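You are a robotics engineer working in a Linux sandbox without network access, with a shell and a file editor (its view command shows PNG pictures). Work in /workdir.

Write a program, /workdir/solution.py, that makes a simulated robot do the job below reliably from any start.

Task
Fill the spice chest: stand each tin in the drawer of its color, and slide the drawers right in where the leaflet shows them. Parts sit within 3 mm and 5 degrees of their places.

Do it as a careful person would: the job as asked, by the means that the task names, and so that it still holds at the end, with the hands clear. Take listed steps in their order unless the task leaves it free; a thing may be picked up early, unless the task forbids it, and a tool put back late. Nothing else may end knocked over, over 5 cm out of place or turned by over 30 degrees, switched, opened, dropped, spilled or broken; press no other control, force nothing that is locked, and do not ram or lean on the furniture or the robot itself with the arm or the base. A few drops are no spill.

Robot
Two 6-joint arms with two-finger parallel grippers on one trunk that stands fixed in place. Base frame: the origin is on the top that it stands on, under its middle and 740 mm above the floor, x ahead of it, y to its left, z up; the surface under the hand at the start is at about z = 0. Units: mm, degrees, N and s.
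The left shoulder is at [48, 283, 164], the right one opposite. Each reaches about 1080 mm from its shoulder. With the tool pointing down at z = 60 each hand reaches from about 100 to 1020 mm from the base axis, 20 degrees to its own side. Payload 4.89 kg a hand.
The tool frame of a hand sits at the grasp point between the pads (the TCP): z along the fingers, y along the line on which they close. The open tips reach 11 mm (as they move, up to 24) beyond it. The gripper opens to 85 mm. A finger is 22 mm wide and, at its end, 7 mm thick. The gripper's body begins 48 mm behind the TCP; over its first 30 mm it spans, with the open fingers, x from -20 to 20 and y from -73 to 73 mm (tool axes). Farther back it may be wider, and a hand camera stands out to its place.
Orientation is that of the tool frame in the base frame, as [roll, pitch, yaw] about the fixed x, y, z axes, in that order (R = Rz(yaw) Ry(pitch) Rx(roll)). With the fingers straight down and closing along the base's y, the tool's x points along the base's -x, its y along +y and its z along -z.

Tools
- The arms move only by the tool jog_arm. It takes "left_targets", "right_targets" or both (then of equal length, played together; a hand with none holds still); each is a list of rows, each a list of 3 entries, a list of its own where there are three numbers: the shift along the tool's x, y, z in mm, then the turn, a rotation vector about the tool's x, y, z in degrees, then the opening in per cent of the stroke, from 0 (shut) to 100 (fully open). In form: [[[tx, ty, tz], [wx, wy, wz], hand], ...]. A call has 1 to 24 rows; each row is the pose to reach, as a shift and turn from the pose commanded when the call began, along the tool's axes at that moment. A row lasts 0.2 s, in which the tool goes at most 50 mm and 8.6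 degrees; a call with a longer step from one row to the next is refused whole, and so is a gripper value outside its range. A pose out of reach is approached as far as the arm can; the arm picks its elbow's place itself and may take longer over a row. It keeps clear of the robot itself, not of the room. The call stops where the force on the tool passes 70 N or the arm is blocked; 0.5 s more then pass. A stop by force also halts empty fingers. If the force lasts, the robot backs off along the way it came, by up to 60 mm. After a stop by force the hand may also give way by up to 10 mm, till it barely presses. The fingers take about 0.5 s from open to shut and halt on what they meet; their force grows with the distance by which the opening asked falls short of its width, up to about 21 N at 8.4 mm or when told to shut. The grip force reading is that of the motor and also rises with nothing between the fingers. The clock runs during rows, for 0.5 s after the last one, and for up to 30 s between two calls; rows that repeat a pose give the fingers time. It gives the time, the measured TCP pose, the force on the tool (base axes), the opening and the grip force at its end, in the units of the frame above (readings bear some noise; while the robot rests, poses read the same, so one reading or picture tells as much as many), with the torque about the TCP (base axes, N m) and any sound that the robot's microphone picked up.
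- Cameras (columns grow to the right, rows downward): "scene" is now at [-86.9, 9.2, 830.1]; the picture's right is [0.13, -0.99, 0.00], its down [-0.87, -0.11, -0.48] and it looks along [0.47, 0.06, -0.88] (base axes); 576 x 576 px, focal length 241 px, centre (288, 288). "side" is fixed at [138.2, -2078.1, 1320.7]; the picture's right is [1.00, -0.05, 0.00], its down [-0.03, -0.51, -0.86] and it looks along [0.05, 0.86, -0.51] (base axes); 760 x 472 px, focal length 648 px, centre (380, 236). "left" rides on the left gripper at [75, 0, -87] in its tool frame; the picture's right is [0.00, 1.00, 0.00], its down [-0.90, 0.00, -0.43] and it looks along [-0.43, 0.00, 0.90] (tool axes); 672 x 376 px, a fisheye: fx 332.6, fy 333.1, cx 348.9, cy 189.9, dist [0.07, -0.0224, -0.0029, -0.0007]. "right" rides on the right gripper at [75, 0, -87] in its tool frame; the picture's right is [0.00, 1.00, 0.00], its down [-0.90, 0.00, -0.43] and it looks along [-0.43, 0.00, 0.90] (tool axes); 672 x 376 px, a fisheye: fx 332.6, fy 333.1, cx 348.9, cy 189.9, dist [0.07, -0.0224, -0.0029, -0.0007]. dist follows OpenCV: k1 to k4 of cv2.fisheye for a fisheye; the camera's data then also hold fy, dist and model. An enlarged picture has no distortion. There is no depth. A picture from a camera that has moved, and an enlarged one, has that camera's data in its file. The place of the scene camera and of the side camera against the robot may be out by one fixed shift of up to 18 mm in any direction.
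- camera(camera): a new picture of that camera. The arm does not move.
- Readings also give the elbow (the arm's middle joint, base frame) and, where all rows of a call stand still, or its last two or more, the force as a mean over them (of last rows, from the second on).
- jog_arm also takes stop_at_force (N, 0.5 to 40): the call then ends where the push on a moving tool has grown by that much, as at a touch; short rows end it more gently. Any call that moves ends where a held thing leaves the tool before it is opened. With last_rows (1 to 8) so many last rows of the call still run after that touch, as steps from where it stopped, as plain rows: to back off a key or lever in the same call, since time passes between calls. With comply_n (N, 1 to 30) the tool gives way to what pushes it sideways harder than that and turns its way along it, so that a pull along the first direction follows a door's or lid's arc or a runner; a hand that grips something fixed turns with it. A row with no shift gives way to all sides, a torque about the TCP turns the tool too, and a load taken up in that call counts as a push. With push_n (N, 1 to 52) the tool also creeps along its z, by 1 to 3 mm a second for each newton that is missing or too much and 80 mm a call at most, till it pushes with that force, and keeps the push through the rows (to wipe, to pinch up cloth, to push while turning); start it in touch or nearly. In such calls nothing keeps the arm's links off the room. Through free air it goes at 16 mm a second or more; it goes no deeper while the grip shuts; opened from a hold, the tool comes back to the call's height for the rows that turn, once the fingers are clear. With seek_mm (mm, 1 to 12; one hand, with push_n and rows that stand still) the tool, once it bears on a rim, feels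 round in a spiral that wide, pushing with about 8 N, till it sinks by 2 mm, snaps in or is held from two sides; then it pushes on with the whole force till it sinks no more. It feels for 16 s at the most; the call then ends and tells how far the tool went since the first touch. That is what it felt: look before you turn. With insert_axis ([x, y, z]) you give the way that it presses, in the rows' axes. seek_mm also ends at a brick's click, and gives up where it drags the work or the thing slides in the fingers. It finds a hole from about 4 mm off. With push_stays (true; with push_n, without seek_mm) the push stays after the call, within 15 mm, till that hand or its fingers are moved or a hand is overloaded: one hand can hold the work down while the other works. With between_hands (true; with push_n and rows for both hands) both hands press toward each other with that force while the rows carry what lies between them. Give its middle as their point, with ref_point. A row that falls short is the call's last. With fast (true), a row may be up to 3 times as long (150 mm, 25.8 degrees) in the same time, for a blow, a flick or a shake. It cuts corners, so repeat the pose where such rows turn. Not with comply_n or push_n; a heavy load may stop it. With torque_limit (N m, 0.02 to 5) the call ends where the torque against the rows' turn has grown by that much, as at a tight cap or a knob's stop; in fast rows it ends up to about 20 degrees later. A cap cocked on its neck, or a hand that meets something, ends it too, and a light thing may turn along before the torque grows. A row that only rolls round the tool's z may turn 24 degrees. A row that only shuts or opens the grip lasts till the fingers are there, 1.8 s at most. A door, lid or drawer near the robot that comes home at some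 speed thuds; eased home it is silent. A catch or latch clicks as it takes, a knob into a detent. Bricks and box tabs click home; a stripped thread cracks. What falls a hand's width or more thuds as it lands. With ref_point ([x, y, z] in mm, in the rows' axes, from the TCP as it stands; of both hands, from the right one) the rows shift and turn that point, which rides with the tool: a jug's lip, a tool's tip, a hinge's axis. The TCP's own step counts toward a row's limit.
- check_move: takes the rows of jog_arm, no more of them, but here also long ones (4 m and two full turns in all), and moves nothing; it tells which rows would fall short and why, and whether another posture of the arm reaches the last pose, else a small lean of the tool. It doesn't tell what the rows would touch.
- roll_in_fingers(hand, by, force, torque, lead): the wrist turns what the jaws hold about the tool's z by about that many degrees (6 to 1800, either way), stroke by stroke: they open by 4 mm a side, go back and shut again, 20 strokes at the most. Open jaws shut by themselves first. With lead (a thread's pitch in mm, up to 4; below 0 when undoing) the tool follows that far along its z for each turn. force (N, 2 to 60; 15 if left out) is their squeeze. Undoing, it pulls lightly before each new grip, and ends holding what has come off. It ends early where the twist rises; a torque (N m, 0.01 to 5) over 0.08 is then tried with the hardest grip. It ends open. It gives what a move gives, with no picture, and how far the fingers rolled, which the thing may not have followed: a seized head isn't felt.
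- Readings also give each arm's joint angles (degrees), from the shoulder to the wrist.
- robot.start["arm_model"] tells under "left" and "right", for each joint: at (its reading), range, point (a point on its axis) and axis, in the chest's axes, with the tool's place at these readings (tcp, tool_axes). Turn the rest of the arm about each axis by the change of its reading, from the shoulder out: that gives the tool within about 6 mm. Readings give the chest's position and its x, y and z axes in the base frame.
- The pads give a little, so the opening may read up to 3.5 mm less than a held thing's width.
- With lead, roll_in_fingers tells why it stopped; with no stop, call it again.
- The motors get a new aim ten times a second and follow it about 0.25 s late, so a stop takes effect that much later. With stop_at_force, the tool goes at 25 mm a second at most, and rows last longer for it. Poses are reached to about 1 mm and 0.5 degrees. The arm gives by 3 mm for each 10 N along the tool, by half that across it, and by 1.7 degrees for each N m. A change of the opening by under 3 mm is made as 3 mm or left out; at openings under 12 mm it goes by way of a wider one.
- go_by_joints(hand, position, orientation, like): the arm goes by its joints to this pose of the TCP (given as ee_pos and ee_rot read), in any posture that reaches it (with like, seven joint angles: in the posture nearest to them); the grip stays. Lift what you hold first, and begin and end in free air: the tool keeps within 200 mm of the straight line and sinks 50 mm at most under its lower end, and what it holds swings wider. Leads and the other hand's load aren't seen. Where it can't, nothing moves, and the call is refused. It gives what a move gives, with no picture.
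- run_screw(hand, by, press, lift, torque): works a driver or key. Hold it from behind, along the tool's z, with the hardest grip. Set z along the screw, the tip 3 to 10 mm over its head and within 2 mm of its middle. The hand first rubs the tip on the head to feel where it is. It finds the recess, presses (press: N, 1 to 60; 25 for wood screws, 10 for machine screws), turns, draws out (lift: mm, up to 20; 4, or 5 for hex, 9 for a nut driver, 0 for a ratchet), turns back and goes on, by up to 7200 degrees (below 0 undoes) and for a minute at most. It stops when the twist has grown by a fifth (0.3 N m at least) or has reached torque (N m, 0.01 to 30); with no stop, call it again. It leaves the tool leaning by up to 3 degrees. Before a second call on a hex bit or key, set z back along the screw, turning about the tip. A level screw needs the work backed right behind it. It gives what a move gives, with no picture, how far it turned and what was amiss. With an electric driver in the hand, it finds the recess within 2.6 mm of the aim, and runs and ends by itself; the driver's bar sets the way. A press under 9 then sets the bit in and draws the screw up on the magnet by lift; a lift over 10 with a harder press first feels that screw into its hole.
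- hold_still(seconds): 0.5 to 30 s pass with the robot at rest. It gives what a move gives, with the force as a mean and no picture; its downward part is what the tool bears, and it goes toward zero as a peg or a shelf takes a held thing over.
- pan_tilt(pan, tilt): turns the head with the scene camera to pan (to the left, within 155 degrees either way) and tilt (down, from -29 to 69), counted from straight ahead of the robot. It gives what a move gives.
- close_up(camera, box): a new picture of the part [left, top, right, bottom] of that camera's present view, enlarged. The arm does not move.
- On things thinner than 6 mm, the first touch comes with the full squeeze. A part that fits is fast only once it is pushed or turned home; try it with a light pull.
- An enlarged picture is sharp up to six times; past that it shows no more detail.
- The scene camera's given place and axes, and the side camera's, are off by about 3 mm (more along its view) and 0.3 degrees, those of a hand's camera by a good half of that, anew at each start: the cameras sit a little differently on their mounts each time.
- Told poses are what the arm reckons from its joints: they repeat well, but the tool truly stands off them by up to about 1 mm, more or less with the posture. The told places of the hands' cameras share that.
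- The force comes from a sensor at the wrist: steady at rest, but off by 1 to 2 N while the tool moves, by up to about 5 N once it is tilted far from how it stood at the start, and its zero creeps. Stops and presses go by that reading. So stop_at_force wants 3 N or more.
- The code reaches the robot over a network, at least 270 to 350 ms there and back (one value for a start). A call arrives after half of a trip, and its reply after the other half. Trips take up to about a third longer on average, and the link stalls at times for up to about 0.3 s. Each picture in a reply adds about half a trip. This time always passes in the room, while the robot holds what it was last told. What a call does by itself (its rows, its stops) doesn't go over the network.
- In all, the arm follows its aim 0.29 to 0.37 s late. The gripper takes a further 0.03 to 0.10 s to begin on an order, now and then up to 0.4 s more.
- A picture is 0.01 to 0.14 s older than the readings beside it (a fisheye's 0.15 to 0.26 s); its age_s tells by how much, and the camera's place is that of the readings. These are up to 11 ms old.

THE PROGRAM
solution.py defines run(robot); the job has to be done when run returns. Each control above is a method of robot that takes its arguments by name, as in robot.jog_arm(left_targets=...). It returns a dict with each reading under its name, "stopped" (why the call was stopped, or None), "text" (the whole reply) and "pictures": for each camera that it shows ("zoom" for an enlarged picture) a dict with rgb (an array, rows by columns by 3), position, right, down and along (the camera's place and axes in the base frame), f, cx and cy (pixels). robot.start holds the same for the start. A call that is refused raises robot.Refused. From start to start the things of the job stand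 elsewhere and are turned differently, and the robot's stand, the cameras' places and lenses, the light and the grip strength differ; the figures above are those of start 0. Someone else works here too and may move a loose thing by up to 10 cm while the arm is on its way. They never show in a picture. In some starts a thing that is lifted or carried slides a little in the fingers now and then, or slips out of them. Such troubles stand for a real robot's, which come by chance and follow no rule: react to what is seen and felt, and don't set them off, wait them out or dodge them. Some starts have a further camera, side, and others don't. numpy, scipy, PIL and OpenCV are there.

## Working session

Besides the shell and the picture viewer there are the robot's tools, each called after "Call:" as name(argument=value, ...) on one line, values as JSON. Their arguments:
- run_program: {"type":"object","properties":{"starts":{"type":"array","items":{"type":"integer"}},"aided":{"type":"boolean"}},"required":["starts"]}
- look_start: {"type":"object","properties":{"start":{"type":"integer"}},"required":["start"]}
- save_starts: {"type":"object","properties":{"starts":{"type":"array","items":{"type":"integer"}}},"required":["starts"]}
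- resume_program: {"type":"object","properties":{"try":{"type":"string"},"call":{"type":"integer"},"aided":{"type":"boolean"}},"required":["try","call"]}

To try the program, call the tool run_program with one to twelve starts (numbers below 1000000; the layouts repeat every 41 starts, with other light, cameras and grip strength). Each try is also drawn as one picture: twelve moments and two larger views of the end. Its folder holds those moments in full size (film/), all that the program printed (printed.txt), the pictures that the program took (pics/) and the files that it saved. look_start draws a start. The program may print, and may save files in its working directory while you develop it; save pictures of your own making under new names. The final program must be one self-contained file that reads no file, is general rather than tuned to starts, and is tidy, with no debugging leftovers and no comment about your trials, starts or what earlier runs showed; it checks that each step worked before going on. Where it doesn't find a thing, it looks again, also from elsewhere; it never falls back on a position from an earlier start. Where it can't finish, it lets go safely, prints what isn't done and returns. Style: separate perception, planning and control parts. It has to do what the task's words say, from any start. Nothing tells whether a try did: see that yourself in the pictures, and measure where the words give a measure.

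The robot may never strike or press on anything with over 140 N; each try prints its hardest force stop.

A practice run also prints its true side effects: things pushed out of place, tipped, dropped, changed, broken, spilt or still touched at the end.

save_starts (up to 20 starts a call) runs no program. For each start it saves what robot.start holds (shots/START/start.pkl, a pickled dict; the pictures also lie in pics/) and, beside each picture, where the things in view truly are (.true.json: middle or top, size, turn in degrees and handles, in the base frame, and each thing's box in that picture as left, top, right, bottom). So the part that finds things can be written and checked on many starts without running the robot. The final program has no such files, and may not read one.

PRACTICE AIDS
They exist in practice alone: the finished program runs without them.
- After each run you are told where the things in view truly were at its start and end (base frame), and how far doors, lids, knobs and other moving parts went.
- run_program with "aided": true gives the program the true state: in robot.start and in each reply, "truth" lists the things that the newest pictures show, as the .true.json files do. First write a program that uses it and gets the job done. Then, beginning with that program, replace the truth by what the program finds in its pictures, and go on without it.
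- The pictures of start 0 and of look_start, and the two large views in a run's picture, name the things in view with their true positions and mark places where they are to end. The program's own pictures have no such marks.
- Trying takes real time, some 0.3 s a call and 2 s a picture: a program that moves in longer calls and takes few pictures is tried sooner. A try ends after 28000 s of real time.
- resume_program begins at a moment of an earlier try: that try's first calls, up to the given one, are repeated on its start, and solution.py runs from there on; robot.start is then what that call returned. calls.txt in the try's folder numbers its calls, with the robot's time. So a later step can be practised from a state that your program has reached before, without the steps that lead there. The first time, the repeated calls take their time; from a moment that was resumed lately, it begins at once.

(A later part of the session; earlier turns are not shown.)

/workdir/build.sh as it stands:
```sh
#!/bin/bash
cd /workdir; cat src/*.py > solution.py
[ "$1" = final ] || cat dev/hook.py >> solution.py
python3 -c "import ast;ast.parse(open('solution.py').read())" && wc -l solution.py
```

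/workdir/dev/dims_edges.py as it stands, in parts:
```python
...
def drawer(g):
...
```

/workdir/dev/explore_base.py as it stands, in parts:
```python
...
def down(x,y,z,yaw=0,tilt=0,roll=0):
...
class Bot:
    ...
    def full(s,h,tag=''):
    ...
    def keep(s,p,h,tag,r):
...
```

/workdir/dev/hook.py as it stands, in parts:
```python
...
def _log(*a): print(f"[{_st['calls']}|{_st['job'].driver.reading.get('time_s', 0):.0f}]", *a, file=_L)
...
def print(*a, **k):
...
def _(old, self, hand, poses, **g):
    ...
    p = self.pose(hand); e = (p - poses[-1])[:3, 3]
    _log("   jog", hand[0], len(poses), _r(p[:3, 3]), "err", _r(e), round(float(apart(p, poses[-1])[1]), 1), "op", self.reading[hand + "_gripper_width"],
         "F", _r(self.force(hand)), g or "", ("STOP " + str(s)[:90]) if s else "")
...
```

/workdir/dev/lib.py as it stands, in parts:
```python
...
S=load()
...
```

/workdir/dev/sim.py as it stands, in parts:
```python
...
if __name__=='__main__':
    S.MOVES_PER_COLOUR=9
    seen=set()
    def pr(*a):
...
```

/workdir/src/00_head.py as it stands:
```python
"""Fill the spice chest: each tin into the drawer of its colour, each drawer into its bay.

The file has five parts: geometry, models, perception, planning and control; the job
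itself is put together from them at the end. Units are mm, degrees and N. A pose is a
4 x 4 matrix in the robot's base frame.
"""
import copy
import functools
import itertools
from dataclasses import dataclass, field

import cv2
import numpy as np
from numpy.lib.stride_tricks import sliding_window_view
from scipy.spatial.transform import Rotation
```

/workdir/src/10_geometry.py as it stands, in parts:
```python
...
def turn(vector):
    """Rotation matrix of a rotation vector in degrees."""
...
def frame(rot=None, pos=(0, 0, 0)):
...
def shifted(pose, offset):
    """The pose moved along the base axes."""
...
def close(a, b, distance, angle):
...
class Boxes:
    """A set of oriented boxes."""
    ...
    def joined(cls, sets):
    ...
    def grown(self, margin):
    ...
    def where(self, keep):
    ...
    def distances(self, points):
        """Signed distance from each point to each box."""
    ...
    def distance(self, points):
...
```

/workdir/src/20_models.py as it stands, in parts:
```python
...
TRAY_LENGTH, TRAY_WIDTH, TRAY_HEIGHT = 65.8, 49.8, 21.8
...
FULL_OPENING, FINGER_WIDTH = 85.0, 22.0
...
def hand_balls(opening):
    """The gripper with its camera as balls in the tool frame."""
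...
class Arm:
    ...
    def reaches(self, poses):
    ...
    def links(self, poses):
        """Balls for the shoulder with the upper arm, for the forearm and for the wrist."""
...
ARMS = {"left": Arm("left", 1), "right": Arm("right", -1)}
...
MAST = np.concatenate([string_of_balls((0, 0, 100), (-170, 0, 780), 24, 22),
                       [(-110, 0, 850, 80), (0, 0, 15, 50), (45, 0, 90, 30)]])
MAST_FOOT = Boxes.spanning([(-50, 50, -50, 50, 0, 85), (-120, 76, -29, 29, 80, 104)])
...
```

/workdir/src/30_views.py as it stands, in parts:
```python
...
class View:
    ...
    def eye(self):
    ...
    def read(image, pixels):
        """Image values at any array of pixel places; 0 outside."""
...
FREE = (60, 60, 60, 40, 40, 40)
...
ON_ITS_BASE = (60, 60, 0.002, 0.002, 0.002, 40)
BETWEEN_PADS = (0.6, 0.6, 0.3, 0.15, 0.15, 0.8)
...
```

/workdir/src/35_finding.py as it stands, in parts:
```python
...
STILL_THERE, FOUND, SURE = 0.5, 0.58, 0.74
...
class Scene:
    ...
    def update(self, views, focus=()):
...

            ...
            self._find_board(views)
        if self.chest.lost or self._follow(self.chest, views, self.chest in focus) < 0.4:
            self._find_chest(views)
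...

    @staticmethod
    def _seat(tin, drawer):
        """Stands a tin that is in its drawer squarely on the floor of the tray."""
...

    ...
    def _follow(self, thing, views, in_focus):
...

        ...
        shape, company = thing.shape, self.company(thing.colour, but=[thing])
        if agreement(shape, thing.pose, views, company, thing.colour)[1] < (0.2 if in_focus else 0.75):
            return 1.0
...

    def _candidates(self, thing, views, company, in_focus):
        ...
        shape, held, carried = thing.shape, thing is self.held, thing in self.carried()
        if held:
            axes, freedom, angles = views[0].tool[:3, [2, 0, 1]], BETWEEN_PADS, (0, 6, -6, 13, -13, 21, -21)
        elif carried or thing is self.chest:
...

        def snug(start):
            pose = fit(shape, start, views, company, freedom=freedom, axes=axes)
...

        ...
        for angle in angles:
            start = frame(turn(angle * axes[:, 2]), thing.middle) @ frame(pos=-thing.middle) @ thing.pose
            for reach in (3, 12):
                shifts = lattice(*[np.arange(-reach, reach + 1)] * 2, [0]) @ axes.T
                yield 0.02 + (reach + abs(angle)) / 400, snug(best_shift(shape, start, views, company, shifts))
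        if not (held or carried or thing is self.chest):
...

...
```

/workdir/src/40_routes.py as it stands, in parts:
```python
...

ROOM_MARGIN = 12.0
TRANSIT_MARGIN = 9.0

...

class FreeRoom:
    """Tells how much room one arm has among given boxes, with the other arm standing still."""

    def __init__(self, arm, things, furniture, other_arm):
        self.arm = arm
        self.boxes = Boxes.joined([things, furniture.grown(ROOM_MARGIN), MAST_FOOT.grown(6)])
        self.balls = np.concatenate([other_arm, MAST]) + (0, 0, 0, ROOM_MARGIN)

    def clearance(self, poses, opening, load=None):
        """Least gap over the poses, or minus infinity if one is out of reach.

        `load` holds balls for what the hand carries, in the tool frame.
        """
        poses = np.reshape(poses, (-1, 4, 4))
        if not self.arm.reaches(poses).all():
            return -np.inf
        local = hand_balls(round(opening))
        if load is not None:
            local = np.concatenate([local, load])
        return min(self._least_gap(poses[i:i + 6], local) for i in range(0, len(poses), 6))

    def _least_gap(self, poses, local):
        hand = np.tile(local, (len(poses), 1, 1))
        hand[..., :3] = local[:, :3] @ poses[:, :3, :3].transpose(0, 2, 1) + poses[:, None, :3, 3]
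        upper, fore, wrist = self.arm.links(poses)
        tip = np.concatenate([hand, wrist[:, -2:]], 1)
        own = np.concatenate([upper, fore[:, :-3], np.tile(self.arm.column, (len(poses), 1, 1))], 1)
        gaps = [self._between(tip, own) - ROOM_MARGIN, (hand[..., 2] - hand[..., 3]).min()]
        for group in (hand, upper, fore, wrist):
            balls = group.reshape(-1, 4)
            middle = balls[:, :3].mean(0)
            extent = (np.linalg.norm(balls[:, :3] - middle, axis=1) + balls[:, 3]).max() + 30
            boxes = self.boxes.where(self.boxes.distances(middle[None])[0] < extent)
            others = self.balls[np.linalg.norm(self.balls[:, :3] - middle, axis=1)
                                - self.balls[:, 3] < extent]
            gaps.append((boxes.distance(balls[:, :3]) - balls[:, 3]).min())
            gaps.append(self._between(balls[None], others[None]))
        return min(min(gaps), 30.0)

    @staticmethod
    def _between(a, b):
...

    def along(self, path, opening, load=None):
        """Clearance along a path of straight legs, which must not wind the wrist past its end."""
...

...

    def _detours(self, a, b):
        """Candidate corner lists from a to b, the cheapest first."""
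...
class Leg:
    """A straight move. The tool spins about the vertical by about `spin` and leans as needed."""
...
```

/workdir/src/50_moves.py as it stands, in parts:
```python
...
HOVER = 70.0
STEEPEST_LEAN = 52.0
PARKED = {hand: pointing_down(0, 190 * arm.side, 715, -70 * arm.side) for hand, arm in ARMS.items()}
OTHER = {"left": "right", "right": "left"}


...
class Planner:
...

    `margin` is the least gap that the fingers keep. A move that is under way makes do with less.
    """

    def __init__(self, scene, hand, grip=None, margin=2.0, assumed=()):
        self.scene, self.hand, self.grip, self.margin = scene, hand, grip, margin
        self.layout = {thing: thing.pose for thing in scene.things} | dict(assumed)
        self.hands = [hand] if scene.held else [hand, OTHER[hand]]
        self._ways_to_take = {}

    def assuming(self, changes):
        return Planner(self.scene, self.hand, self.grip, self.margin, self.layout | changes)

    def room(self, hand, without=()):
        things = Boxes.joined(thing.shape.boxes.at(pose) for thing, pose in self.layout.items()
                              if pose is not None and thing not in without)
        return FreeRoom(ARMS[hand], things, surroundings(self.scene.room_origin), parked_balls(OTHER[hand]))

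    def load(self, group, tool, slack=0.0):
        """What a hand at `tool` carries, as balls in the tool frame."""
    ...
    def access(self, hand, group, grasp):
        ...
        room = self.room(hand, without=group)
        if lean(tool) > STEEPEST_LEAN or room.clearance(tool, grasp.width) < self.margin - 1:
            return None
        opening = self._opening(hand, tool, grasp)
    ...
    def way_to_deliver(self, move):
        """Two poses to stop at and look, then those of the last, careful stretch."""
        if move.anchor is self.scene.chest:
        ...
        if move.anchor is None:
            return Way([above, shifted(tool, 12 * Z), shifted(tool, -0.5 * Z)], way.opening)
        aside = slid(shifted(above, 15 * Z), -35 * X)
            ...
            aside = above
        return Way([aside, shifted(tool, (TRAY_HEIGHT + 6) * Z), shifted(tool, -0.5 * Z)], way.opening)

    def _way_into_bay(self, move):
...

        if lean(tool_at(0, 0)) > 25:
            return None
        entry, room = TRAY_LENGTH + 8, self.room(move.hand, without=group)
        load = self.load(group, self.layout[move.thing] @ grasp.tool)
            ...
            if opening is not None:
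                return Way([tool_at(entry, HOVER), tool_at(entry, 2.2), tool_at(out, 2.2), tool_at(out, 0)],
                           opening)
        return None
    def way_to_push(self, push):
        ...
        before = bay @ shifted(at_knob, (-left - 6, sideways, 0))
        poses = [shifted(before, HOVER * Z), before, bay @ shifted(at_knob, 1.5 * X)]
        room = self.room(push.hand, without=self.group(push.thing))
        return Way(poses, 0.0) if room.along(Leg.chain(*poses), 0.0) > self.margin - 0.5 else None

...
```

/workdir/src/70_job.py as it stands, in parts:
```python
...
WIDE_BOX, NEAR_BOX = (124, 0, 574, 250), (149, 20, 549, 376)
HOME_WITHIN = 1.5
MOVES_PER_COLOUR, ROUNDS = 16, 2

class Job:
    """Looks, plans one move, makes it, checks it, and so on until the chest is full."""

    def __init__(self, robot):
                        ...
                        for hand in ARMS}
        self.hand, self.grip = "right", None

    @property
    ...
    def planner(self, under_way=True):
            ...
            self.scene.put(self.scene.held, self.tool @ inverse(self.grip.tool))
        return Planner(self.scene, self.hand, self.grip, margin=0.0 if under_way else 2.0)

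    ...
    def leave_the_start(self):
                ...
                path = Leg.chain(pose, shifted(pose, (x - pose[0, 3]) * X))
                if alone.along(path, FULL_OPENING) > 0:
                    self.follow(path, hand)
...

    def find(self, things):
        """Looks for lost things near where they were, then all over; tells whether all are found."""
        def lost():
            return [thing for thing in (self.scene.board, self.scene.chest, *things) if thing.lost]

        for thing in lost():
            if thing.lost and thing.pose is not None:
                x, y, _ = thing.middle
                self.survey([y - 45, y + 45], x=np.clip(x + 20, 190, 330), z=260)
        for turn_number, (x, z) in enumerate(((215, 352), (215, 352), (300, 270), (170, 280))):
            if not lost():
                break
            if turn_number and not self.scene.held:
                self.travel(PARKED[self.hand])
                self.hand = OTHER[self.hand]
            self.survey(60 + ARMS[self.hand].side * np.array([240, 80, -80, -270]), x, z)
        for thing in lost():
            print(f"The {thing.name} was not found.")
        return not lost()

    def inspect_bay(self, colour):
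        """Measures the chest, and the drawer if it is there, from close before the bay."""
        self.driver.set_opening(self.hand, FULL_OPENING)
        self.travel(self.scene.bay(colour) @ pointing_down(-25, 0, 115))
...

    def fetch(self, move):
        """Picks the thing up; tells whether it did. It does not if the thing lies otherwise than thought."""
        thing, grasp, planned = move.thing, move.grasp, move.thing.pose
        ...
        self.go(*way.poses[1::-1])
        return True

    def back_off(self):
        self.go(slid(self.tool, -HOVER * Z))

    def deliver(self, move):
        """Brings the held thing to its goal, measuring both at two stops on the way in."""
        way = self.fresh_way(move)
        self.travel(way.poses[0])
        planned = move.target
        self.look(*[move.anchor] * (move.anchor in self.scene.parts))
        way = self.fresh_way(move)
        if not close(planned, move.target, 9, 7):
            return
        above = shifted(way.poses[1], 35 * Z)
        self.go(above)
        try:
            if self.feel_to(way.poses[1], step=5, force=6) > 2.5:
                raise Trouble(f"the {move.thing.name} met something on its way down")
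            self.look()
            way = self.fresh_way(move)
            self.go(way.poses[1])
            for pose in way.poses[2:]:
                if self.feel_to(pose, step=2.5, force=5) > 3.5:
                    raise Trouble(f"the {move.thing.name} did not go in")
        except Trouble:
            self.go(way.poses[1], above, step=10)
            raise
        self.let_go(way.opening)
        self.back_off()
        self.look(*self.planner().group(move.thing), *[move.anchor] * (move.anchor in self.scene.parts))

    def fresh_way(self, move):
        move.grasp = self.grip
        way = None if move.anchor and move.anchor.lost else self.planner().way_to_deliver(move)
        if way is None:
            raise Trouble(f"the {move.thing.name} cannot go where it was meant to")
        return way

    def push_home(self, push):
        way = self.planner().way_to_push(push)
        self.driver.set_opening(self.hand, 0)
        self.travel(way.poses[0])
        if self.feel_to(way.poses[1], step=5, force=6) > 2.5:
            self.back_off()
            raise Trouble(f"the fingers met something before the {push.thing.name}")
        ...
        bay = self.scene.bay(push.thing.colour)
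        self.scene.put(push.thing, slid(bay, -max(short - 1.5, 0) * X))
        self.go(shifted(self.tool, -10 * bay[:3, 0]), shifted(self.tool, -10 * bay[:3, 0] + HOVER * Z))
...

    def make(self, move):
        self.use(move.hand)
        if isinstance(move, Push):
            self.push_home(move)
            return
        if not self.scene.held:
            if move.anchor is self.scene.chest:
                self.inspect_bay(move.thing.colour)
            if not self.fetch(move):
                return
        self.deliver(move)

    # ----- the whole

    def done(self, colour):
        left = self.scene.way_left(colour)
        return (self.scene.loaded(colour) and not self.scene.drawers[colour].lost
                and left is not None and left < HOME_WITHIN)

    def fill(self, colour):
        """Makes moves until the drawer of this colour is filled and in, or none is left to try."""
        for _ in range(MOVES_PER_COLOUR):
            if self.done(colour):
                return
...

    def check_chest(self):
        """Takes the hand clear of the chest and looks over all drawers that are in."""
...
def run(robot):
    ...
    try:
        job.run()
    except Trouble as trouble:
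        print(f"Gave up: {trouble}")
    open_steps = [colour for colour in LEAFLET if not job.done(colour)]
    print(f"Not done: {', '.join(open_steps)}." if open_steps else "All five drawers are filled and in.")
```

```bash
cd /workdir && cat > dev/ed.py <<'E'
def sub(f,a,b):
    f='/workdir/src/'+f if '/' not in f else f
    s=open(f).read(); assert s.count(a)==1,(f,s.count(a),a); open(f,'w').write(s.replace(a,b))
def between(f,a,b,new):
    f='/workdir/src/'+f if '/' not in f else f
    s=open(f).read(); assert s.count(a)==1,(f,s.count(a),a); i=s.index(a); j=s.index(b,i) if b else len(s); open(f,'w').write(s[:i]+new+s[j:])
E
python3 - <<'E'
import sys; sys.path.insert(0,'dev')
from ed import *
f='40_routes.py'
sub(f,'''ROOM_MARGIN = 12.0
TRANSIT_MARGIN = 9.0''','''# The gaps that an arm keeps: to the room, to the rest of the robot, and to things that it passes.
ROOM_MARGIN, ROBOT_MARGIN, TRANSIT_MARGIN = 12.0, 26.0, 10.0''')
between(f,'class FreeRoom:','    @staticmethod\n    def _between','''class FreeRoom:
    """Tells how much room one arm has among things and furniture, with the other arm standing still."""

    def __init__(self, arm, things, furniture, other_arm):
        self.arm, self.things = arm, things
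        self.fixed = Boxes.joined([furniture.grown(ROOM_MARGIN), MAST_FOOT.grown(6)])
        self.balls = np.concatenate([other_arm + (0, 0, 0, ROBOT_MARGIN), MAST + (0, 0, 0, ROOM_MARGIN)])

    def gaps(self, poses, opening, load=None):
        """Over the poses, the least gap to the things and the least to spare toward all else.

        Both are minus infinity if a pose is out of reach. `load` holds balls for what the hand
        carries, in the tool frame.
        """
        poses = np.reshape(poses, (-1, 4, 4))
        if not self.arm.reaches(poses).all():
            return np.full(2, -np.inf)
        local = hand_balls(round(opening))
        if load is not None:
            local = np.concatenate([local, load])
        return np.min([(30.0, 30.0)] + [self._gaps(poses[i:i + 6], local) for i in range(0, len(poses), 6)], 0)

    def clearance(self, poses, opening, load=None):
        return self.gaps(poses, opening, load).min()

    def _gaps(self, poses, local):
        hand = np.tile(local, (len(poses), 1, 1))
        hand[..., :3] = local[:, :3] @ poses[:, :3, :3].transpose(0, 2, 1) + poses[:, None, :3, 3]
        upper, fore, wrist = self.arm.links(poses)
        tip = np.concatenate([hand, wrist[:, -2:]], 1)
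        own = np.concatenate([upper, fore[:, :-3], np.tile(self.arm.column, (len(poses), 1, 1))], 1)
        to_things, to_rest = [(hand[..., 2] - hand[..., 3]).min()], [self._between(tip, own) - ROBOT_MARGIN]
        for group in (hand, upper, fore, wrist):
            balls = group.reshape(-1, 4)
            middle = balls[:, :3].mean(0)
            extent = (np.linalg.norm(balls[:, :3] - middle, axis=1) + balls[:, 3]).max() + 30
            for boxes, gaps in ((self.things, to_things), (self.fixed, to_rest)):
                near = boxes.where(boxes.distances(middle[None])[0] < extent)
                gaps.append((near.distance(balls[:, :3]) - balls[:, 3]).min())
            near = np.linalg.norm(self.balls[:, :3] - middle, axis=1) - self.balls[:, 3] < extent
            to_rest.append(self._between(balls[None], self.balls[near][None]))
        return min(to_things), min(to_rest)

''')
between(f,'    def along(self, path','    def _detours','''    def allows(self, path, opening, load=None, margin=TRANSIT_MARGIN):
        """Whether a path of straight legs is free, and does not wind the wrist past its end.

        The path may begin and end in a tight place, but must not be tighter on the way.
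        """
        poses = np.concatenate([leg.sampled(8, 4) for leg in path])
        if not self.arm.reaches(poses).all() or np.abs(np.diff(self.arm.joints(poses), axis=0)).max() > 40:
            return False
        ends = poses[[0, -1]]
        at_ends = np.minimum(self.gaps(ends, opening, load) - 1, (margin, 3.0))
        midway = np.linalg.norm(poses[:, None, :3, 3] - ends[:, :3, 3], axis=2).min(1) > 35
        return all(np.all(self.gaps(some, opening, load) >= least) for some, least in (
            (poses[::6], at_ends), (poses[midway], (margin, at_ends[1])), (poses[~midway], at_ends)))

    def route(self, start, goal, opening, load=None):
        """A short, low and free path between two poses, or None."""
        if self.clearance(goal, opening, load) < 0:
            return None
        joints = self.arm.joints([start, goal])
        spin = self.arm.side * (np.diff(joints[:, 5]) - np.diff(joints[:, 0]))[0]
        paths = (Leg.through(start, goal, corners, spin) for corners in self._detours(start[:3, 3], goal[:3, 3]))
        return next((path for path in paths if self.allows(path, opening, load)), None)

''')
f='50_moves.py'
sub(f,'''        return Way(poses, 0.0) if room.along(Leg.chain(*poses), 0.0) > self.margin - 0.5 else None''',
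'''        samples = np.concatenate([leg.sampled(8, 4) for leg in Leg.chain(*poses)])
        free = room.clearance(samples, 0.0) > self.margin - 0.5 and not self.shunned(push.hand, poses[-1])
        return Way(poses, 0.0) if free else None''')
sub(f,'bay @ shifted(at_knob, 1.5 * X)]','bay @ shifted(at_knob, OVERSHOOT * X)]')
sub(f,'''STEEPEST_LEAN = 52.0
''','''STEEPEST_LEAN = 52.0
# How far past an expected touch the hand aims.
OVERSHOOT = 4.0
''')
between(f,'''    `margin` is the least gap''','    def room(self','''    `margin` is the least gap that the fingers keep. A move that is under way makes do with less.
    `mishaps` are the hands and tool poses with which something has gone wrong.
    """

    def __init__(self, scene, hand, grip=None, margin=2.0, mishaps=(), assumed=()):
        self.scene, self.hand, self.grip, self.margin, self.mishaps = scene, hand, grip, margin, mishaps
        self.layout = {thing: thing.pose for thing in scene.things} | dict(assumed)
        self.hands = [hand] if scene.held else [hand, OTHER[hand]]
        self._ways_to_take = {}

    def assuming(self, changes):
        return Planner(self.scene, self.hand, self.grip, self.margin, self.mishaps, self.layout | changes)

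    def shunned(self, hand, tool):
        """What has gone wrong twice is not tried again."""
        return sum(hand == other and close(tool, pose, 8, 10) for other, pose in self.mishaps) > 1

''')
sub(f,'''        if lean(tool) > STEEPEST_LEAN or room.clearance(tool, grasp.width) < self.margin - 1:
            return None''','''        if (lean(tool) > STEEPEST_LEAN or self.shunned(hand, tool)
                or room.clearance(tool, grasp.width) < self.margin - 1):
            return None''')
sub(f,'''        """Two poses to stop at and look, then those of the last, careful stretch."""''','''        """Two poses to stop at and look, then those at which the thing touches down."""''')
sub(f,'''            return Way([above, shifted(tool, 12 * Z), shifted(tool, -0.5 * Z)], way.opening)''','''            return Way([above, shifted(tool, 12 * Z), tool], way.opening)''')
sub(f,'''(TRAY_HEIGHT + 6) * Z), shifted(tool, -0.5 * Z)], way.opening)''','''(TRAY_HEIGHT + 6) * Z), tool], way.opening)''')
sub(f,'''        if lean(tool_at(0, 0)) > 25:
            return None
        entry, room = TRAY_LENGTH + 8,''','''        if lean(tool_at(0, 0)) > 25 or self.shunned(move.hand, tool_at(0, 0)):
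            return None
        entry, room = TRAY_LENGTH + 7,''')
sub(f,'''                return Way([tool_at(entry, HOVER), tool_at(entry, 2.2), tool_at(out, 2.2), tool_at(out, 0)],
                           opening)''','''                return Way([tool_at(entry, HOVER), tool_at(entry, 6), tool_at(entry, 0), tool_at(out, 0)], opening)''')
f='35_finding.py'
sub(f,'self.chest in focus) < 0.4:','self.chest in focus) < STILL_THERE:')
sub(f,'< (0.2 if in_focus else 0.75):','< (0.16 if in_focus else 0.75):')
between(f,'''        if held:
            axes, freedom, angles''','''        def snug(start)''','''        pivot, angles = thing.middle, (0,)
        if held:
            axes, freedom, pivot = views[0].tool[:3, [2, 0, 1]], BETWEEN_PADS, views[0].tool[:3, 3]
            angles += tuple(side * angle for angle in (6, 13, 21, 30, 40, 50, 61, 73, 86) for side in (1, -1))
        elif carried or thing is self.chest:
            axes, freedom = thing.pose[:3, :3], ON_ITS_BASE
        else:
            flat = np.abs(thing.pose[2, :3]).max() > 1 - 1e-6
            axes, freedom = np.eye(3), FREE if in_focus and not flat else ON_ITS_BASE
            angles += (7, -7, 15, -15)

''')
sub(f,'''frame(turn(angle * axes[:, 2]), thing.middle) @ frame(pos=-thing.middle) @ thing.pose''','''frame(turn(angle * axes[:, 2]), pivot) @ frame(pos=-pivot) @ thing.pose''')
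sub(f,'''yield 0.02 + (reach + abs(angle)) / 400,''','''yield 0.02 + (reach + min(abs(angle), 30)) / 400,''')
f='70_job.py'
sub(f,'''        self.hand, self.grip = "right", None
''','''        self.hand, self.grip, self.mishaps = "right", None, []
''')
sub(f,'''margin=0.0 if under_way else 2.0)''','''0.0 if under_way else 2.0, self.mishaps)''')
sub(f,'''                if alone.along(path, FULL_OPENING) > 0:''','''                if alone.clearance(path[0].end, FULL_OPENING) > -10 and alone.allows(path, FULL_OPENING):''')
between(f,'''    def deliver(self, move):''','''    def fresh_way''','''    def deliver(self, move):
        """Brings the held thing to its goal, measuring both at two stops on the way in."""
        self.travel(self.fresh_way(move).poses[0])
        planned, anchors = move.target, [move.anchor] if move.anchor else []
        self.look(*anchors)
        way = self.fresh_way(move)
        if not close(planned, move.target, 9, 7):
            return
        above = shifted(way.poses[1], 45 * Z)
        self.go(above)
        try:
            if self.feel_to(way.poses[1], step=5, force=6) > 2.5:
                raise Trouble(f"the {move.thing.name} met something on its way down")
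            self.look()
            way = self.fresh_way(move)
            self.go(way.poses[1])
            height = self.touch_down(way.poses[2])
            if move.anchor is self.scene.chest:
                self.slide_in(*(shifted(pose, (height + 1.4) * Z) for pose in way.poses[2:]))
        except Trouble:
            self.go(way.poses[1], above, step=10)
            raise
        self.let_go(way.opening)
        self.back_off()
        self.look(*self.planner().group(move.thing), *anchors)

    def touch_down(self, pose):
        """Lowers the held thing until it bears on something; tells how far above the pose that is."""
        height = self.feel_to(shifted(pose, -OVERSHOOT * Z), step=2.5, force=4) - OVERSHOOT
        if height > 3:
            raise Trouble(f"the {self.scene.held.name} did not come down as far as it should")
        return height

    def slide_in(self, mouth, inside):
        """Lifts the held drawer just off the ledge and takes it into its bay as far as the fingers go."""
        self.go(mouth)
        if self.feel_to(inside, step=2.5, force=6) > 5:
            self.go(mouth, step=10)
            raise Trouble(f"the {self.scene.held.name} did not go in")
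        self.feel_to(shifted(self.tool, -2 * Z), step=2.5, force=4)

''')
sub(f,'-max(short - 1.5, 0) * X','-max(short - OVERSHOOT, 0) * X')
between(f,'''    def make(self, move):''','''    # ----- the whole''','''    def make(self, move):
        """Makes a move, and keeps in mind where the hand was to go if that goes wrong."""
        aim = None
        try:
            self.use(move.hand)
            if isinstance(move, Push):
                aim = self.planner().way_to_push(move).poses[-1]
                self.push_home(move)
                return
            if not self.scene.held:
                aim = move.thing.pose @ move.grasp.tool
                if move.anchor is self.scene.chest:
                    self.inspect_bay(move.thing.colour)
                if not self.fetch(move):
                    return
            aim = move.target @ self.grip.tool
            self.deliver(move)
        except Trouble as trouble:
            print(f"{move.thing.name.capitalize()}: {trouble}.")
            if aim is not None:
                self.mishaps.append((move.hand, aim))

''')
sub(f,'HOME_WITHIN = 1.5','HOME_WITHIN = 1.8')
between(f,'''        for _ in range(MOVES_PER_COLOUR):''','''    def check_chest''','''        self.mishaps.clear()
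        for _ in range(MOVES_PER_COLOUR):
            if self.done(colour):
                return
            move = self.find([self.scene.drawers[colour], self.scene.tins[colour]]) and self.next_move(colour)
            if not move:
                print(f"No way was found to go on with the {colour} drawer.")
                return
            self.make(move)

    def set_down(self):
        """Puts down what the hand holds: in a free place or, failing that, right where it is."""
        for _ in range(5):
            move = self.scene.held and self.planner().restage(self.scene.held, aside=True)
            if move:
                self.make(move)
        if self.scene.held:
            self.feel_to(shifted(self.tool, -self.tool[2, 3] * Z), step=5, force=5)
            self.let_go(self.grip.width + 10)
            self.back_off()

''')
sub('dev/hook.py','''    _log("   jog"''','''    t = self.reading.get("text", "")
    for ln in t.splitlines():
        if "sound" in ln.lower() or "microphone" in ln.lower() or "heard" in ln.lower(): _log("SOUND", ln[:150])
    _log("   jog"''')
E
grep -n "along(" src/*.py dev/*.py | grep -v "def \|\"along" ; ./build.sh; (python3 dev/sim.py $(seq 0 20) > /tmp/s1.txt 2>&1 & python3 dev/sim.py $(seq 21 40) > /tmp/s2.txt 2>&1; wait); cat /tmp/s1.txt /tmp/s2.txt | cut -c1-200
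```

```text
dev/d1.py:16:                res.append((round(room.along(path,85),1),via.tolist()))
2171 solution.py
Still running in the background as job /tmp/bash_jobs.1000/dca8bc37d512 (pid 3805).
```

```bash
cat /tmp/s1.txt /tmp/s2.txt | cut -c1-180
```

```text
0 FAIL 23 s calls 745 pics 243 stage:bdL stage:bdL(w50,c5,l0) stage:bdL(w50,c5,l0) stage:bdL(w50,c5,l0) stage:bdL(w50,c5,l0) stage:bdL(w50,c5,l0) stage:bdL(w50,c5,l0) stage:bdL(w50
1 FAIL 38 s calls 1100 pics 367 stage:cdR stage:rdR stage:rdR(w50,c5,l0) stage:rdR(w50,c5,l0) stage:rdR(w50,c5,l0) stage:rdR(w50,c5,l0) stage:rdR(w50,c5,l0) stage:rdR(w50,c5,l0) st
2 FAIL 25 s calls 744 pics 242 stage:rdR stage:rdR(w50,c5,l0) stage:rdR(w50,c5,l0) stage:rdR(w50,c5,l0) stage:rdR(w50,c5,l0) stage:rdR(w50,c5,l0) stage:rdR(w50,c5,l0) stage:rdR(w50
3 FAIL 32 s calls 925 pics 305 stage:rdL stage:rdL(w50,c5,l0) stage:rdL(w50,c5,l0) stage:rdL(w50,c5,l0) stage:rdL(w50,c5,l0) stage:rdL(w50,c5,l0) stage:rdL(w50,c5,l0) stage:rdL(w50
4 FAIL 25 s calls 744 pics 242 stage:rdR stage:rdR(w50,c5,l0) stage:rdR(w50,c5,l0) stage:rdR(w50,c5,l0) stage:rdR(w50,c5,l0) stage:rdR(w50,c5,l0) stage:rdR(w50,c5,l0) stage:rdR(w50
5 FAIL 35 s calls 932 pics 308 stage:cdR stage:gdR stage:ydR stage:ydR(w50,c5,l0) stage:ydR(w50,c5,l0) stage:ydR(w50,c5,l0) stage:ydR(w50,c5,l0) stage:ydR(w50,c5,l0) stage:ydR(w50,
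6 FAIL 23 s calls 758 pics 246 stage:cdR stage:ydR stage:ydR(w50,c5,l0) stage:ydR(w50,c5,l0) stage:ydR(w50,c5,l0) stage:ydR(w50,c5,l0) stage:ydR(w50,c5,l0) stage:ydR(w50,c5,l0) sta
7 FAIL 19 s calls 570 pics 181 stage:rdR stage:rdR(w50,c5,l0) stage:rdR(w50,c5,l0) stage:rdR(w50,c5,l0) stage:rdR(w50,c5,l0) stage:rdR(w50,c5,l0) stage:rdR(w50,c5,l0) stage:rdR(w50
8 FAIL 24 s calls 742 pics 242 stage:cdR stage:rdR stage:rdR(w50,c5,l0) stage:rdR(w50,c5,l0) stage:rdR(w50,c5,l0) stage:rdR(w50,c5,l0) stage:rdR(w50,c5,l0) stage:rdR(w50,c5,l0) sta
9 FAIL 32 s calls 928 pics 305 stage:rdL stage:rdL(w50,c5,l0) stage:rdL(w50,c5,l0) stage:rdL(w50,c5,l0) stage:rdL(w50,c5,l0) stage:rdL(w50,c5,l0) stage:rdL(w50,c5,l0) stage:rdL(w50
10 FAIL 19 s calls 567 pics 180 stage:cdR stage:rdR(w50,c5,l15) stage:rdR(w50,c5,l0) stage:rdR(w50,c5,l0) stage:rdR(w50,c5,l0) stage:rdR(w50,c5,l0) stage:rdR(w50,c5,l0) stage:rdR(w
11 FAIL 16 s calls 577 pics 184 stage:cdR seat:rtR(w38,c1,l15) ins:bdR(w57,c14,l0) stage:gdR stage:gdR(w50,c5,l0) stage:gdR(w50,c5,l0) stage:gdR(w50,c5,l0) stage:gdR(w50,c5,l0) sta
12 FAIL 28 s calls 745 pics 243 stage:bdL stage:bdL(w50,c5,l0) stage:bdL(w50,c5,l0) stage:bdL(w50,c5,l0) stage:bdL(w50,c5,l0) stage:bdL(w50,c5,l0) stage:bdL(w50,c5,l0) stage:bdL(w5
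13 FAIL 23 s calls 743 pics 242 stage:ydR stage:ydR(w50,c5,l0) stage:ydR(w50,c5,l0) stage:ydR(w50,c5,l0) stage:ydR(w50,c5,l0) stage:ydR(w50,c5,l0) stage:ydR(w50,c5,l0) stage:ydR(w5
14 FAIL 19 s calls 568 pics 180 stage:gdL(w50,c5,l15) stage:gdL(w50,c5,l0) stage:gdL(w50,c5,l0) stage:gdL(w50,c5,l0) stage:gdL(w50,c5,l0) stage:gdL(w50,c5,l0) stage:gdL(w50,c5,l0) 
15 FAIL 31 s calls 924 pics 304 stage:cdR stage:rdR stage:rdR(w50,c5,l0) stage:rdR(w50,c5,l0) stage:rdR(w50,c5,l0) stage:rdR(w50,c5,l0) stage:rdR(w50,c5,l0) stage:rdR(w50,c5,l0) st
16 FAIL 25 s calls 739 pics 242 stage:ydR stage:ydR(w50,c5,l0) stage:ydR(w50,c5,l0) stage:ydR(w50,c5,l0) stage:ydR(w50,c5,l0) stage:ydR(w50,c5,l0) stage:ydR(w50,c5,l0) stage:ydR(w5
17 FAIL 37 s calls 1102 pics 367 stage:rdR stage:rdR(w50,c5,l0) stage:rdR(w50,c5,l0) stage:rdR(w50,c5,l0) stage:rdR(w50,c5,l0) stage:rdR(w50,c5,l0) stage:rdR(w50,c5,l0) stage:rdR(w
   18 No way was found to go on with the blue drawer.
18 FAIL 33 s calls 894 pics 298 stage:rdR(w50,c5,l15) stage:rdR(w7,c12,l0) stage:rdR(w7,c12,l0) stage:rdR(w7,c12,l0) stage:rdR(w7,c12,l0) stage:rdR(w7,c12,l0) stage:rdR(w7,c12,l0) 
19 FAIL 18 s calls 563 pics 180 stage:gdR stage:gdR(w50,c5,l0) stage:gdR(w50,c5,l0) stage:gdR(w50,c5,l0) stage:gdR(w50,c5,l0) stage:gdR(w50,c5,l0) stage:gdR(w50,c5,l0) stage:gdR(w5
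20 FAIL 34 s calls 918 pics 304 stage:rdR(w50,c5,l15) stage:rdR(w50,c5,l0) stage:rdR(w50,c5,l0) stage:rdR(w50,c5,l0) stage:rdR(w50,c5,l0) stage:rdR(w50,c5,l0) stage:rdR(w50,c5,l0) 
21 FAIL 36 s calls 930 pics 308 stage:cdR stage:ydR(w7,c12,l15) stage:ydR(w50,c5,l0) stage:ydR(w50,c5,l0) stage:ydR(w50,c5,l0) stage:ydR(w50,c5,l0) stage:ydR(w50,c5,l0) stage:ydR(w
22 FAIL 36 s calls 1099 pics 366 stage:rdR stage:rdR(w50,c5,l0) stage:rdR(w50,c5,l0) stage:rdR(w50,c5,l0) stage:rdR(w50,c5,l0) stage:rdR(w50,c5,l0) stage:rdR(w50,c5,l0) stage:rdR(w
23 FAIL 40 s calls 1101 pics 366 stage:cdR stage:rdR(w50,c8,l0) stage:rdR(w50,c5,l0) stage:rdR(w50,c5,l0) stage:rdR(w50,c5,l0) stage:rdR(w50,c5,l0) stage:rdR(w50,c5,l0) stage:rdR(w
24 FAIL 17 s calls 577 pics 184 stage:cdR stage:bdR(w50,c5,l30) stage:bdR(w50,c5,l0) stage:bdR(w50,c5,l0) stage:bdR(w50,c5,l0) stage:bdR(w50,c5,l0) stage:bdR(w50,c5,l0) stage:bdR(w
25 FAIL 36 s calls 923 pics 304 stage:cdR stage:rdR stage:rdR(w50,c5,l0) stage:rdR(w50,c5,l0) stage:rdR(w50,c5,l0) stage:rdR(w50,c5,l0) stage:rdR(w50,c5,l0) stage:rdR(w50,c5,l0) st
26 FAIL 27 s calls 749 pics 242 stage:bdR(w7,c12,l0) stage:bdR(w50,c5,l0) stage:bdR(w50,c5,l0) stage:bdR(w50,c5,l0) stage:bdR(w50,c5,l0) stage:bdR(w50,c5,l0) stage:bdR(w50,c5,l0) s
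27 FAIL 40 s calls 1099 pics 366 stage:cdL stage:rdL(w50,c5,l0) stage:rdL(w50,c5,l0) stage:rdL(w50,c5,l0) stage:rdL(w50,c5,l0) stage:rdL(w50,c5,l0) stage:rdL(w50,c5,l0) stage:rdL(w
28 FAIL 37 s calls 932 pics 308 stage:cdR stage:ydR stage:ydR(w50,c5,l0) stage:ydR(w50,c5,l0) stage:ydR(w50,c5,l0) stage:ydR(w50,c5,l0) stage:ydR(w50,c5,l0) stage:ydR(w50,c5,l0) st
29 FAIL 32 s calls 920 pics 304 stage:rdR stage:rdR(w50,c5,l0) stage:rdR(w50,c5,l0) stage:rdR(w50,c5,l0) stage:rdR(w50,c5,l0) stage:rdR(w50,c5,l0) stage:rdR(w50,c5,l0) stage:rdR(w5
30 FAIL 24 s calls 746 pics 242 stage:rdR stage:rdR(w50,c5,l0) stage:rdR(w50,c5,l0) stage:rdR(w50,c5,l0) stage:rdR(w50,c5,l0) stage:rdR(w50,c5,l0) stage:rdR(w50,c5,l0) stage:rdR(w5
31 FAIL 29 s calls 747 pics 243 stage:rdR stage:rdR(w50,c5,l0) stage:rdR(w50,c5,l0) stage:rdR(w50,c5,l0) stage:rdR(w50,c5,l0) stage:rdR(w50,c5,l0) stage:rdR(w50,c5,l0) stage:rdR(w5
32 FAIL 23 s calls 747 pics 242 stage:bdR stage:bdR(w50,c5,l0) stage:bdR(w50,c5,l0) stage:bdR(w50,c5,l0) stage:bdR(w50,c5,l0) stage:bdR(w50,c5,l0) stage:bdR(w50,c5,l0) stage:bdR(w5
   33 No way was found to go on with the yellow drawer.
33 FAIL 36 s calls 744 pics 245 stage:gtR stage:btR stage:gdR stage:bdL stage:bdL(w50,c5,l0) stage:bdL(w50,c5,l0) stage:bdL(w50,c5,l0) stage:bdL(w50,c5,l0) stage:bdL(w50,c5,l0) sta
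34 FAIL 28 s calls 918 pics 304 stage:rdR stage:rdR(w50,c5,l0) stage:rdR(w50,c5,l0) stage:rdR(w50,c5,l0) stage:rdR(w50,c5,l0) stage:rdR(w50,c5,l0) stage:rdR(w50,c5,l0) stage:rdR(w5
35 FAIL 29 s calls 932 pics 309 stage:ydR stage:gdR stage:ydR(w50,c5,l0) stage:ydR(w50,c5,l0) stage:ydR(w50,c5,l0) stage:ydR(w50,c5,l0) stage:ydR(w50,c5,l0) stage:ydR(w50,c5,l0) st
36 FAIL 55 s calls 760 pics 246 stage:cdR(w7,c12,l0) stage:gtR stage:gtR stage:gtR stage:gtR stage:gtR stage:gtR stage:gtR stage:gtR stage:gdR(w7,c12,l0) stage:gdR(w7,c12,l0) stage
37 FAIL 30 s calls 933 pics 308 stage:cdR stage:ydR(w7,c12,l0) stage:ydR(w50,c5,l0) stage:ydR(w50,c5,l0) stage:ydR(w50,c5,l0) stage:ydR(w50,c5,l0) stage:ydR(w50,c5,l0) stage:ydR(w5
38 FAIL 28 s calls 924 pics 304 stage:rdR(w7,c12,l0) stage:rdR(w50,c5,l0) stage:rdR(w50,c5,l0) stage:rdR(w50,c5,l0) stage:rdR(w50,c5,l0) stage:rdR(w50,c5,l0) stage:rdR(w50,c5,l0) s
39 FAIL 33 s calls 1094 pics 366 stage:rdR(w50,c5,l0) stage:rdR(w50,c5,l0) stage:rdR(w50,c5,l0) stage:rdR(w50,c5,l0) stage:rdR(w50,c5,l0) stage:rdR(w50,c5,l0) stage:rdR(w50,c5,l0) 
40 FAIL 47 s calls 1099 pics 367 stage:cdR stage:rdR stage:rdR(w50,c5,l0) stage:rdR(w50,c5,l0) stage:rdR(w50,c5,l0) stage:rdR(w50,c5,l0) stage:rdR(w50,c5,l0) stage:rdR(w50,c5,l0) s
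```

```bash
cd /workdir && python3 - <<'E'
import sys; sys.path.insert(0,'dev')
from ed import *
f='70_job.py'
between(f,'''    def find(self, things):''','''    def inspect_bay''','''    def find(self, things):
        """Looks for lost things near where they were, then all over; tells whether all are found."""
        def lost():
            return [thing for thing in (self.scene.board, self.scene.chest, *things) if thing.lost]

        for thing in lost():
            if thing.lost and thing.pose is not None:
                x, y, _ = thing.middle
                with reporting("Looking"):
                    self.survey([y - 45, y + 45], x=np.clip(x + 20, 190, 330), z=260)
        for turn_number, (x, z) in enumerate(((215, 352), (215, 352), (300, 270), (170, 280))):
            if not lost():
                break
            with reporting("Looking"):
                if turn_number and not self.scene.held:
                    self.travel(PARKED[self.hand])
                    self.hand = OTHER[self.hand]
                self.survey(60 + ARMS[self.hand].side * np.array([240, 80, -80, -270]), x, z)
        for thing in lost():
            print(f"The {thing.name} was not found.")
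        return not lost()

''')
between(f,'''    def make(self, move):''','''    # ----- the whole''','''    def make(self, move):
        """Makes a move, and keeps in mind where the hand was to go if that goes wrong."""
        with reporting(move.thing.name.capitalize()):
            self.use(move.hand)
            if isinstance(move, Push):
                with self.aiming_at(self.planner().way_to_push(move).poses[-1]):
                    self.push_home(move)
                return
            if not self.scene.held:
                with self.aiming_at(move.thing.pose @ move.grasp.tool):
                    if move.anchor is self.scene.chest:
                        self.inspect_bay(move.thing.colour)
                    self.fetch(move)
            if self.scene.held:
                with self.aiming_at(move.target @ self.grip.tool):
                    self.deliver(move)

    @contextlib.contextmanager
    def aiming_at(self, tool):
        try:
            yield
        except Trouble:
            self.mishaps.append((self.hand, tool))
            raise

''')
sub(f,'''"""Picks the thing up; tells whether it did. It does not if the thing lies otherwise than thought."""''','''"""Picks the thing up, unless it turns out to lie otherwise than the move was planned for."""''')
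s=open('src/'+f).read(); a=s.index('    def fetch('); b=s.index('    def back_off')
s=s[:a]+s[a:b].replace('return False','return').replace('        return True\n','')+s[b:]; open('src/'+f,'w').write(s)
sub(f,'''class Job:
''','''@contextlib.contextmanager
def reporting(subject):
    """Tells of a trouble and lets the job go on."""
    try:
        yield
    except Trouble as trouble:
        print(f"{subject}: {trouble}.")


class Job:
''')
sub(f,'''    try:
        job.run()
    except Trouble as trouble:
        print(f"Gave up: {trouble}")
''','''    with reporting("Gave up"):
        job.run()
''')
sub('00_head.py','import copy\n','import contextlib\nimport copy\n')
sub('dev/sim.py',"    S.MOVES_PER_COLOUR=9\n","    S.MOVES_PER_COLOUR=9; S.OVERSHOOT=0; S.ROUNDS=1\n")
E
./build.sh; python3 dev/sim.py 19 0 | cut -c1-200; (python3 dev/sim.py $(seq 1 40) > /tmp/s1.txt 2>&1 &)
```

```text
2183 solution.py
19 OK 4 s calls 228 pics 63 stage:gdR stage:cdR
0 OK 4 s calls 249 pics 68 stage:bdL stage:gdL seat:gtL(w38,c1,l30) stage:cdL
```

Call:
run_program(starts=[19,0,7], aided=true)

```text
start 19: the program ran to its end; ended at 644 s after 294 calls; force stops 0; side effects: none; picture: runs/012_start19/film.png
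truly, at the start (base frame, mm): red spice drawer middle [225.0, -93.0, 43.0], turned -15.0 degrees; cinnamon tin middle [344.0, 412.0, 36.0], turned -4.0 degrees; yellow spice drawer middle [229.0, 288.0, 43.0], turned -117.0 degrees; ginger tin middle [369.0, -160.0, 36.0], turned -90.0 degrees; blue spice drawer middle [261.0, -206.0, 43.0], turned -87.0 degrees; cloves tin middle [416.0, 300.0, 36.0], turned -115.0 degrees; green spice drawer middle [153.0, 86.0, 35.0], turned -103.0 degrees; nutmeg tin middle [246.0, 409.0, 36.0], turned -66.0 degrees; cream spice drawer middle [158.0, 172.0, 36.0], turned -79.0 degrees; allspice tin middle [400.0, -81.0, 36.0], turned -157.0 degrees; spice chest leaflet middle [650.0, -174.0, 133.0], turned -90.0 degrees; spice chest middle [409.0, 100.0, 107.0], turned -90.0 degrees; birch pastry board middle [349.0, 100.0, 7.0], turned -90.0 degrees
truly, at the end (base frame, mm): red spice drawer middle [391.0, 162.0, 71.0], turned -90.0 degrees; cinnamon tin middle [399.0, 162.0, 68.0], turned -89.0 degrees; yellow spice drawer middle [391.0, 99.0, 71.0], turned -90.0 degrees; ginger tin middle [400.0, 99.0, 68.0], turned -90.0 degrees; blue spice drawer middle [391.0, 36.0, 71.0], turned -90.0 degrees; cloves tin middle [401.0, 36.0, 68.0], turned -90.0 degrees; green spice drawer middle [431.0, 131.0, 134.0], turned -90.0 degrees; nutmeg tin middle [439.0, 130.0, 131.0], turned -90.0 degrees; cream spice drawer middle [431.0, 67.0, 134.0], turned -90.0 degrees; allspice tin middle [440.0, 68.0, 131.0], turned -90.0 degrees; spice chest middle [409.0, 100.0, 107.0], turned -90.0 degrees; birch pastry board middle [349.0, 100.0, 7.0], turned -90.0 degrees; spice chest leaflet middle [650.0, -174.0, 133.0], turned -90.0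 degrees
All five drawers are filled and in.

start 0: the program ran to its end; ended at 674 s after 316 calls; force stops 0; side effects: none; picture: runs/012_start0/film.png
truly, at the start (base frame, mm): red spice drawer middle [283.0, -184.0, 43.0], turned -65.0 degrees; cinnamon tin middle [327.0, 325.0, 36.0], turned 95.0 degrees; yellow spice drawer middle [142.0, 270.0, 29.0], turned 131.0 degrees; ginger tin middle [414.0, -224.0, 36.0], turned 178.0 degrees; blue spice drawer middle [155.0, -270.0, 36.0], turned 152.0 degrees; cloves tin middle [319.0, 210.0, 36.0], turned 22.0 degrees; green spice drawer middle [162.0, -48.0, 38.0], turned 118.0 degrees; nutmeg tin middle [196.0, 394.0, 36.0], turned -139.0 degrees; cream spice drawer middle [165.0, 133.0, 37.0], turned -142.0 degrees; allspice tin middle [401.0, -104.0, 36.0], turned 5.0 degrees; spice chest middle [409.0, 50.0, 107.0], turned -90.0 degrees; spice chest leaflet middle [633.0, -269.0, 133.0], turned -90.0 degrees; birch pastry board middle [349.0, 50.0, 7.0], turned -90.0 degrees
truly, at the end (base frame, mm): red spice drawer middle [391.0, 112.0, 71.0], turned -90.0 degrees; cinnamon tin middle [399.0, 112.0, 68.0], turned 91.0 degrees; yellow spice drawer middle [391.0, 49.0, 71.0], turned -90.0 degrees; ginger tin middle [400.0, 49.0, 68.0], turned -89.0 degrees; blue spice drawer middle [391.0, -15.0, 71.0], turned -90.0 degrees; cloves tin middle [401.0, -15.0, 68.0], turned 90.0 degrees; green spice drawer middle [431.0, 81.0, 134.0], turned -90.0 degrees; nutmeg tin middle [441.0, 81.0, 131.0], turned -90.0 degrees; cream spice drawer middle [431.0, 17.0, 134.0], turned -90.0 degrees; allspice tin middle [441.0, 17.0, 131.0], turned 89.0 degrees; spice chest middle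 [409.0, 50.0, 107.0], turned -90.0 degrees; birch pastry board middle [349.0, 50.0, 7.0], turned -90.0 degrees
truly, parts that move: red gift box left inner wall turns from 90 (shut) to 0 (open) degrees: 0 at the start, 0 to 0 on the way, 0 at the end
All five drawers are filled and in.

start 7: the program ran to its end; ended at 629 s after 298 calls; force stops 0; side effects: none; picture: runs/012_start7/film.png
truly, at the start (base frame, mm): red spice drawer middle [155.0, -140.0, 43.0], turned -15.0 degrees; cinnamon tin middle [301.0, 352.0, 36.0], turned -86.0 degrees; yellow spice drawer middle [108.0, 278.0, 37.0], turned -39.0 degrees; ginger tin middle [363.0, -214.0, 36.0], turned -98.0 degrees; blue spice drawer middle [196.0, -240.0, 43.0], turned -90.0 degrees; cloves tin middle [229.0, 225.0, 36.0], turned 17.0 degrees; green spice drawer middle [196.0, -40.0, 43.0], turned -90.0 degrees; nutmeg tin middle [209.0, 330.0, 36.0], turned -90.0 degrees; cream spice drawer middle [95.0, 139.0, 29.0], turned 59.0 degrees; allspice tin middle [321.0, -125.0, 36.0], turned 33.0 degrees; spice chest leaflet middle [590.0, -292.0, 133.0], turned -88.0 degrees; spice chest middle [359.0, 50.0, 107.0], turned -90.0 degrees; birch pastry board middle [299.0, 50.0, 7.0], turned -90.0 degrees
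truly, at the end (base frame, mm): red spice drawer middle [341.0, 113.0, 71.0], turned -90.0 degrees; cinnamon tin middle [348.0, 113.0, 68.0], turned -90.0 degrees; yellow spice drawer middle [341.0, 50.0, 71.0], turned -90.0 degrees; ginger tin middle [349.0, 50.0, 68.0], turned -92.0 degrees; blue spice drawer middle [341.0, -15.0, 71.0], turned -90.0 degrees; cloves tin middle [350.0, -15.0, 68.0], turned 90.0 degrees; green spice drawer middle [381.0, 81.0, 134.0], turned -90.0 degrees; nutmeg tin middle [391.0, 80.0, 131.0], turned -90.0 degrees; cream spice drawer middle [381.0, 17.0, 134.0], turned -90.0 degrees; allspice tin middle [391.0, 17.0, 131.0], turned -90.0 degrees; spice chest middle [359.0, 50.0, 107.0], turned -90.0 degrees; birch pastry board middle [299.0, 50.0, 7.0], turned -90.0 degrees
All five drawers are filled and in.
```

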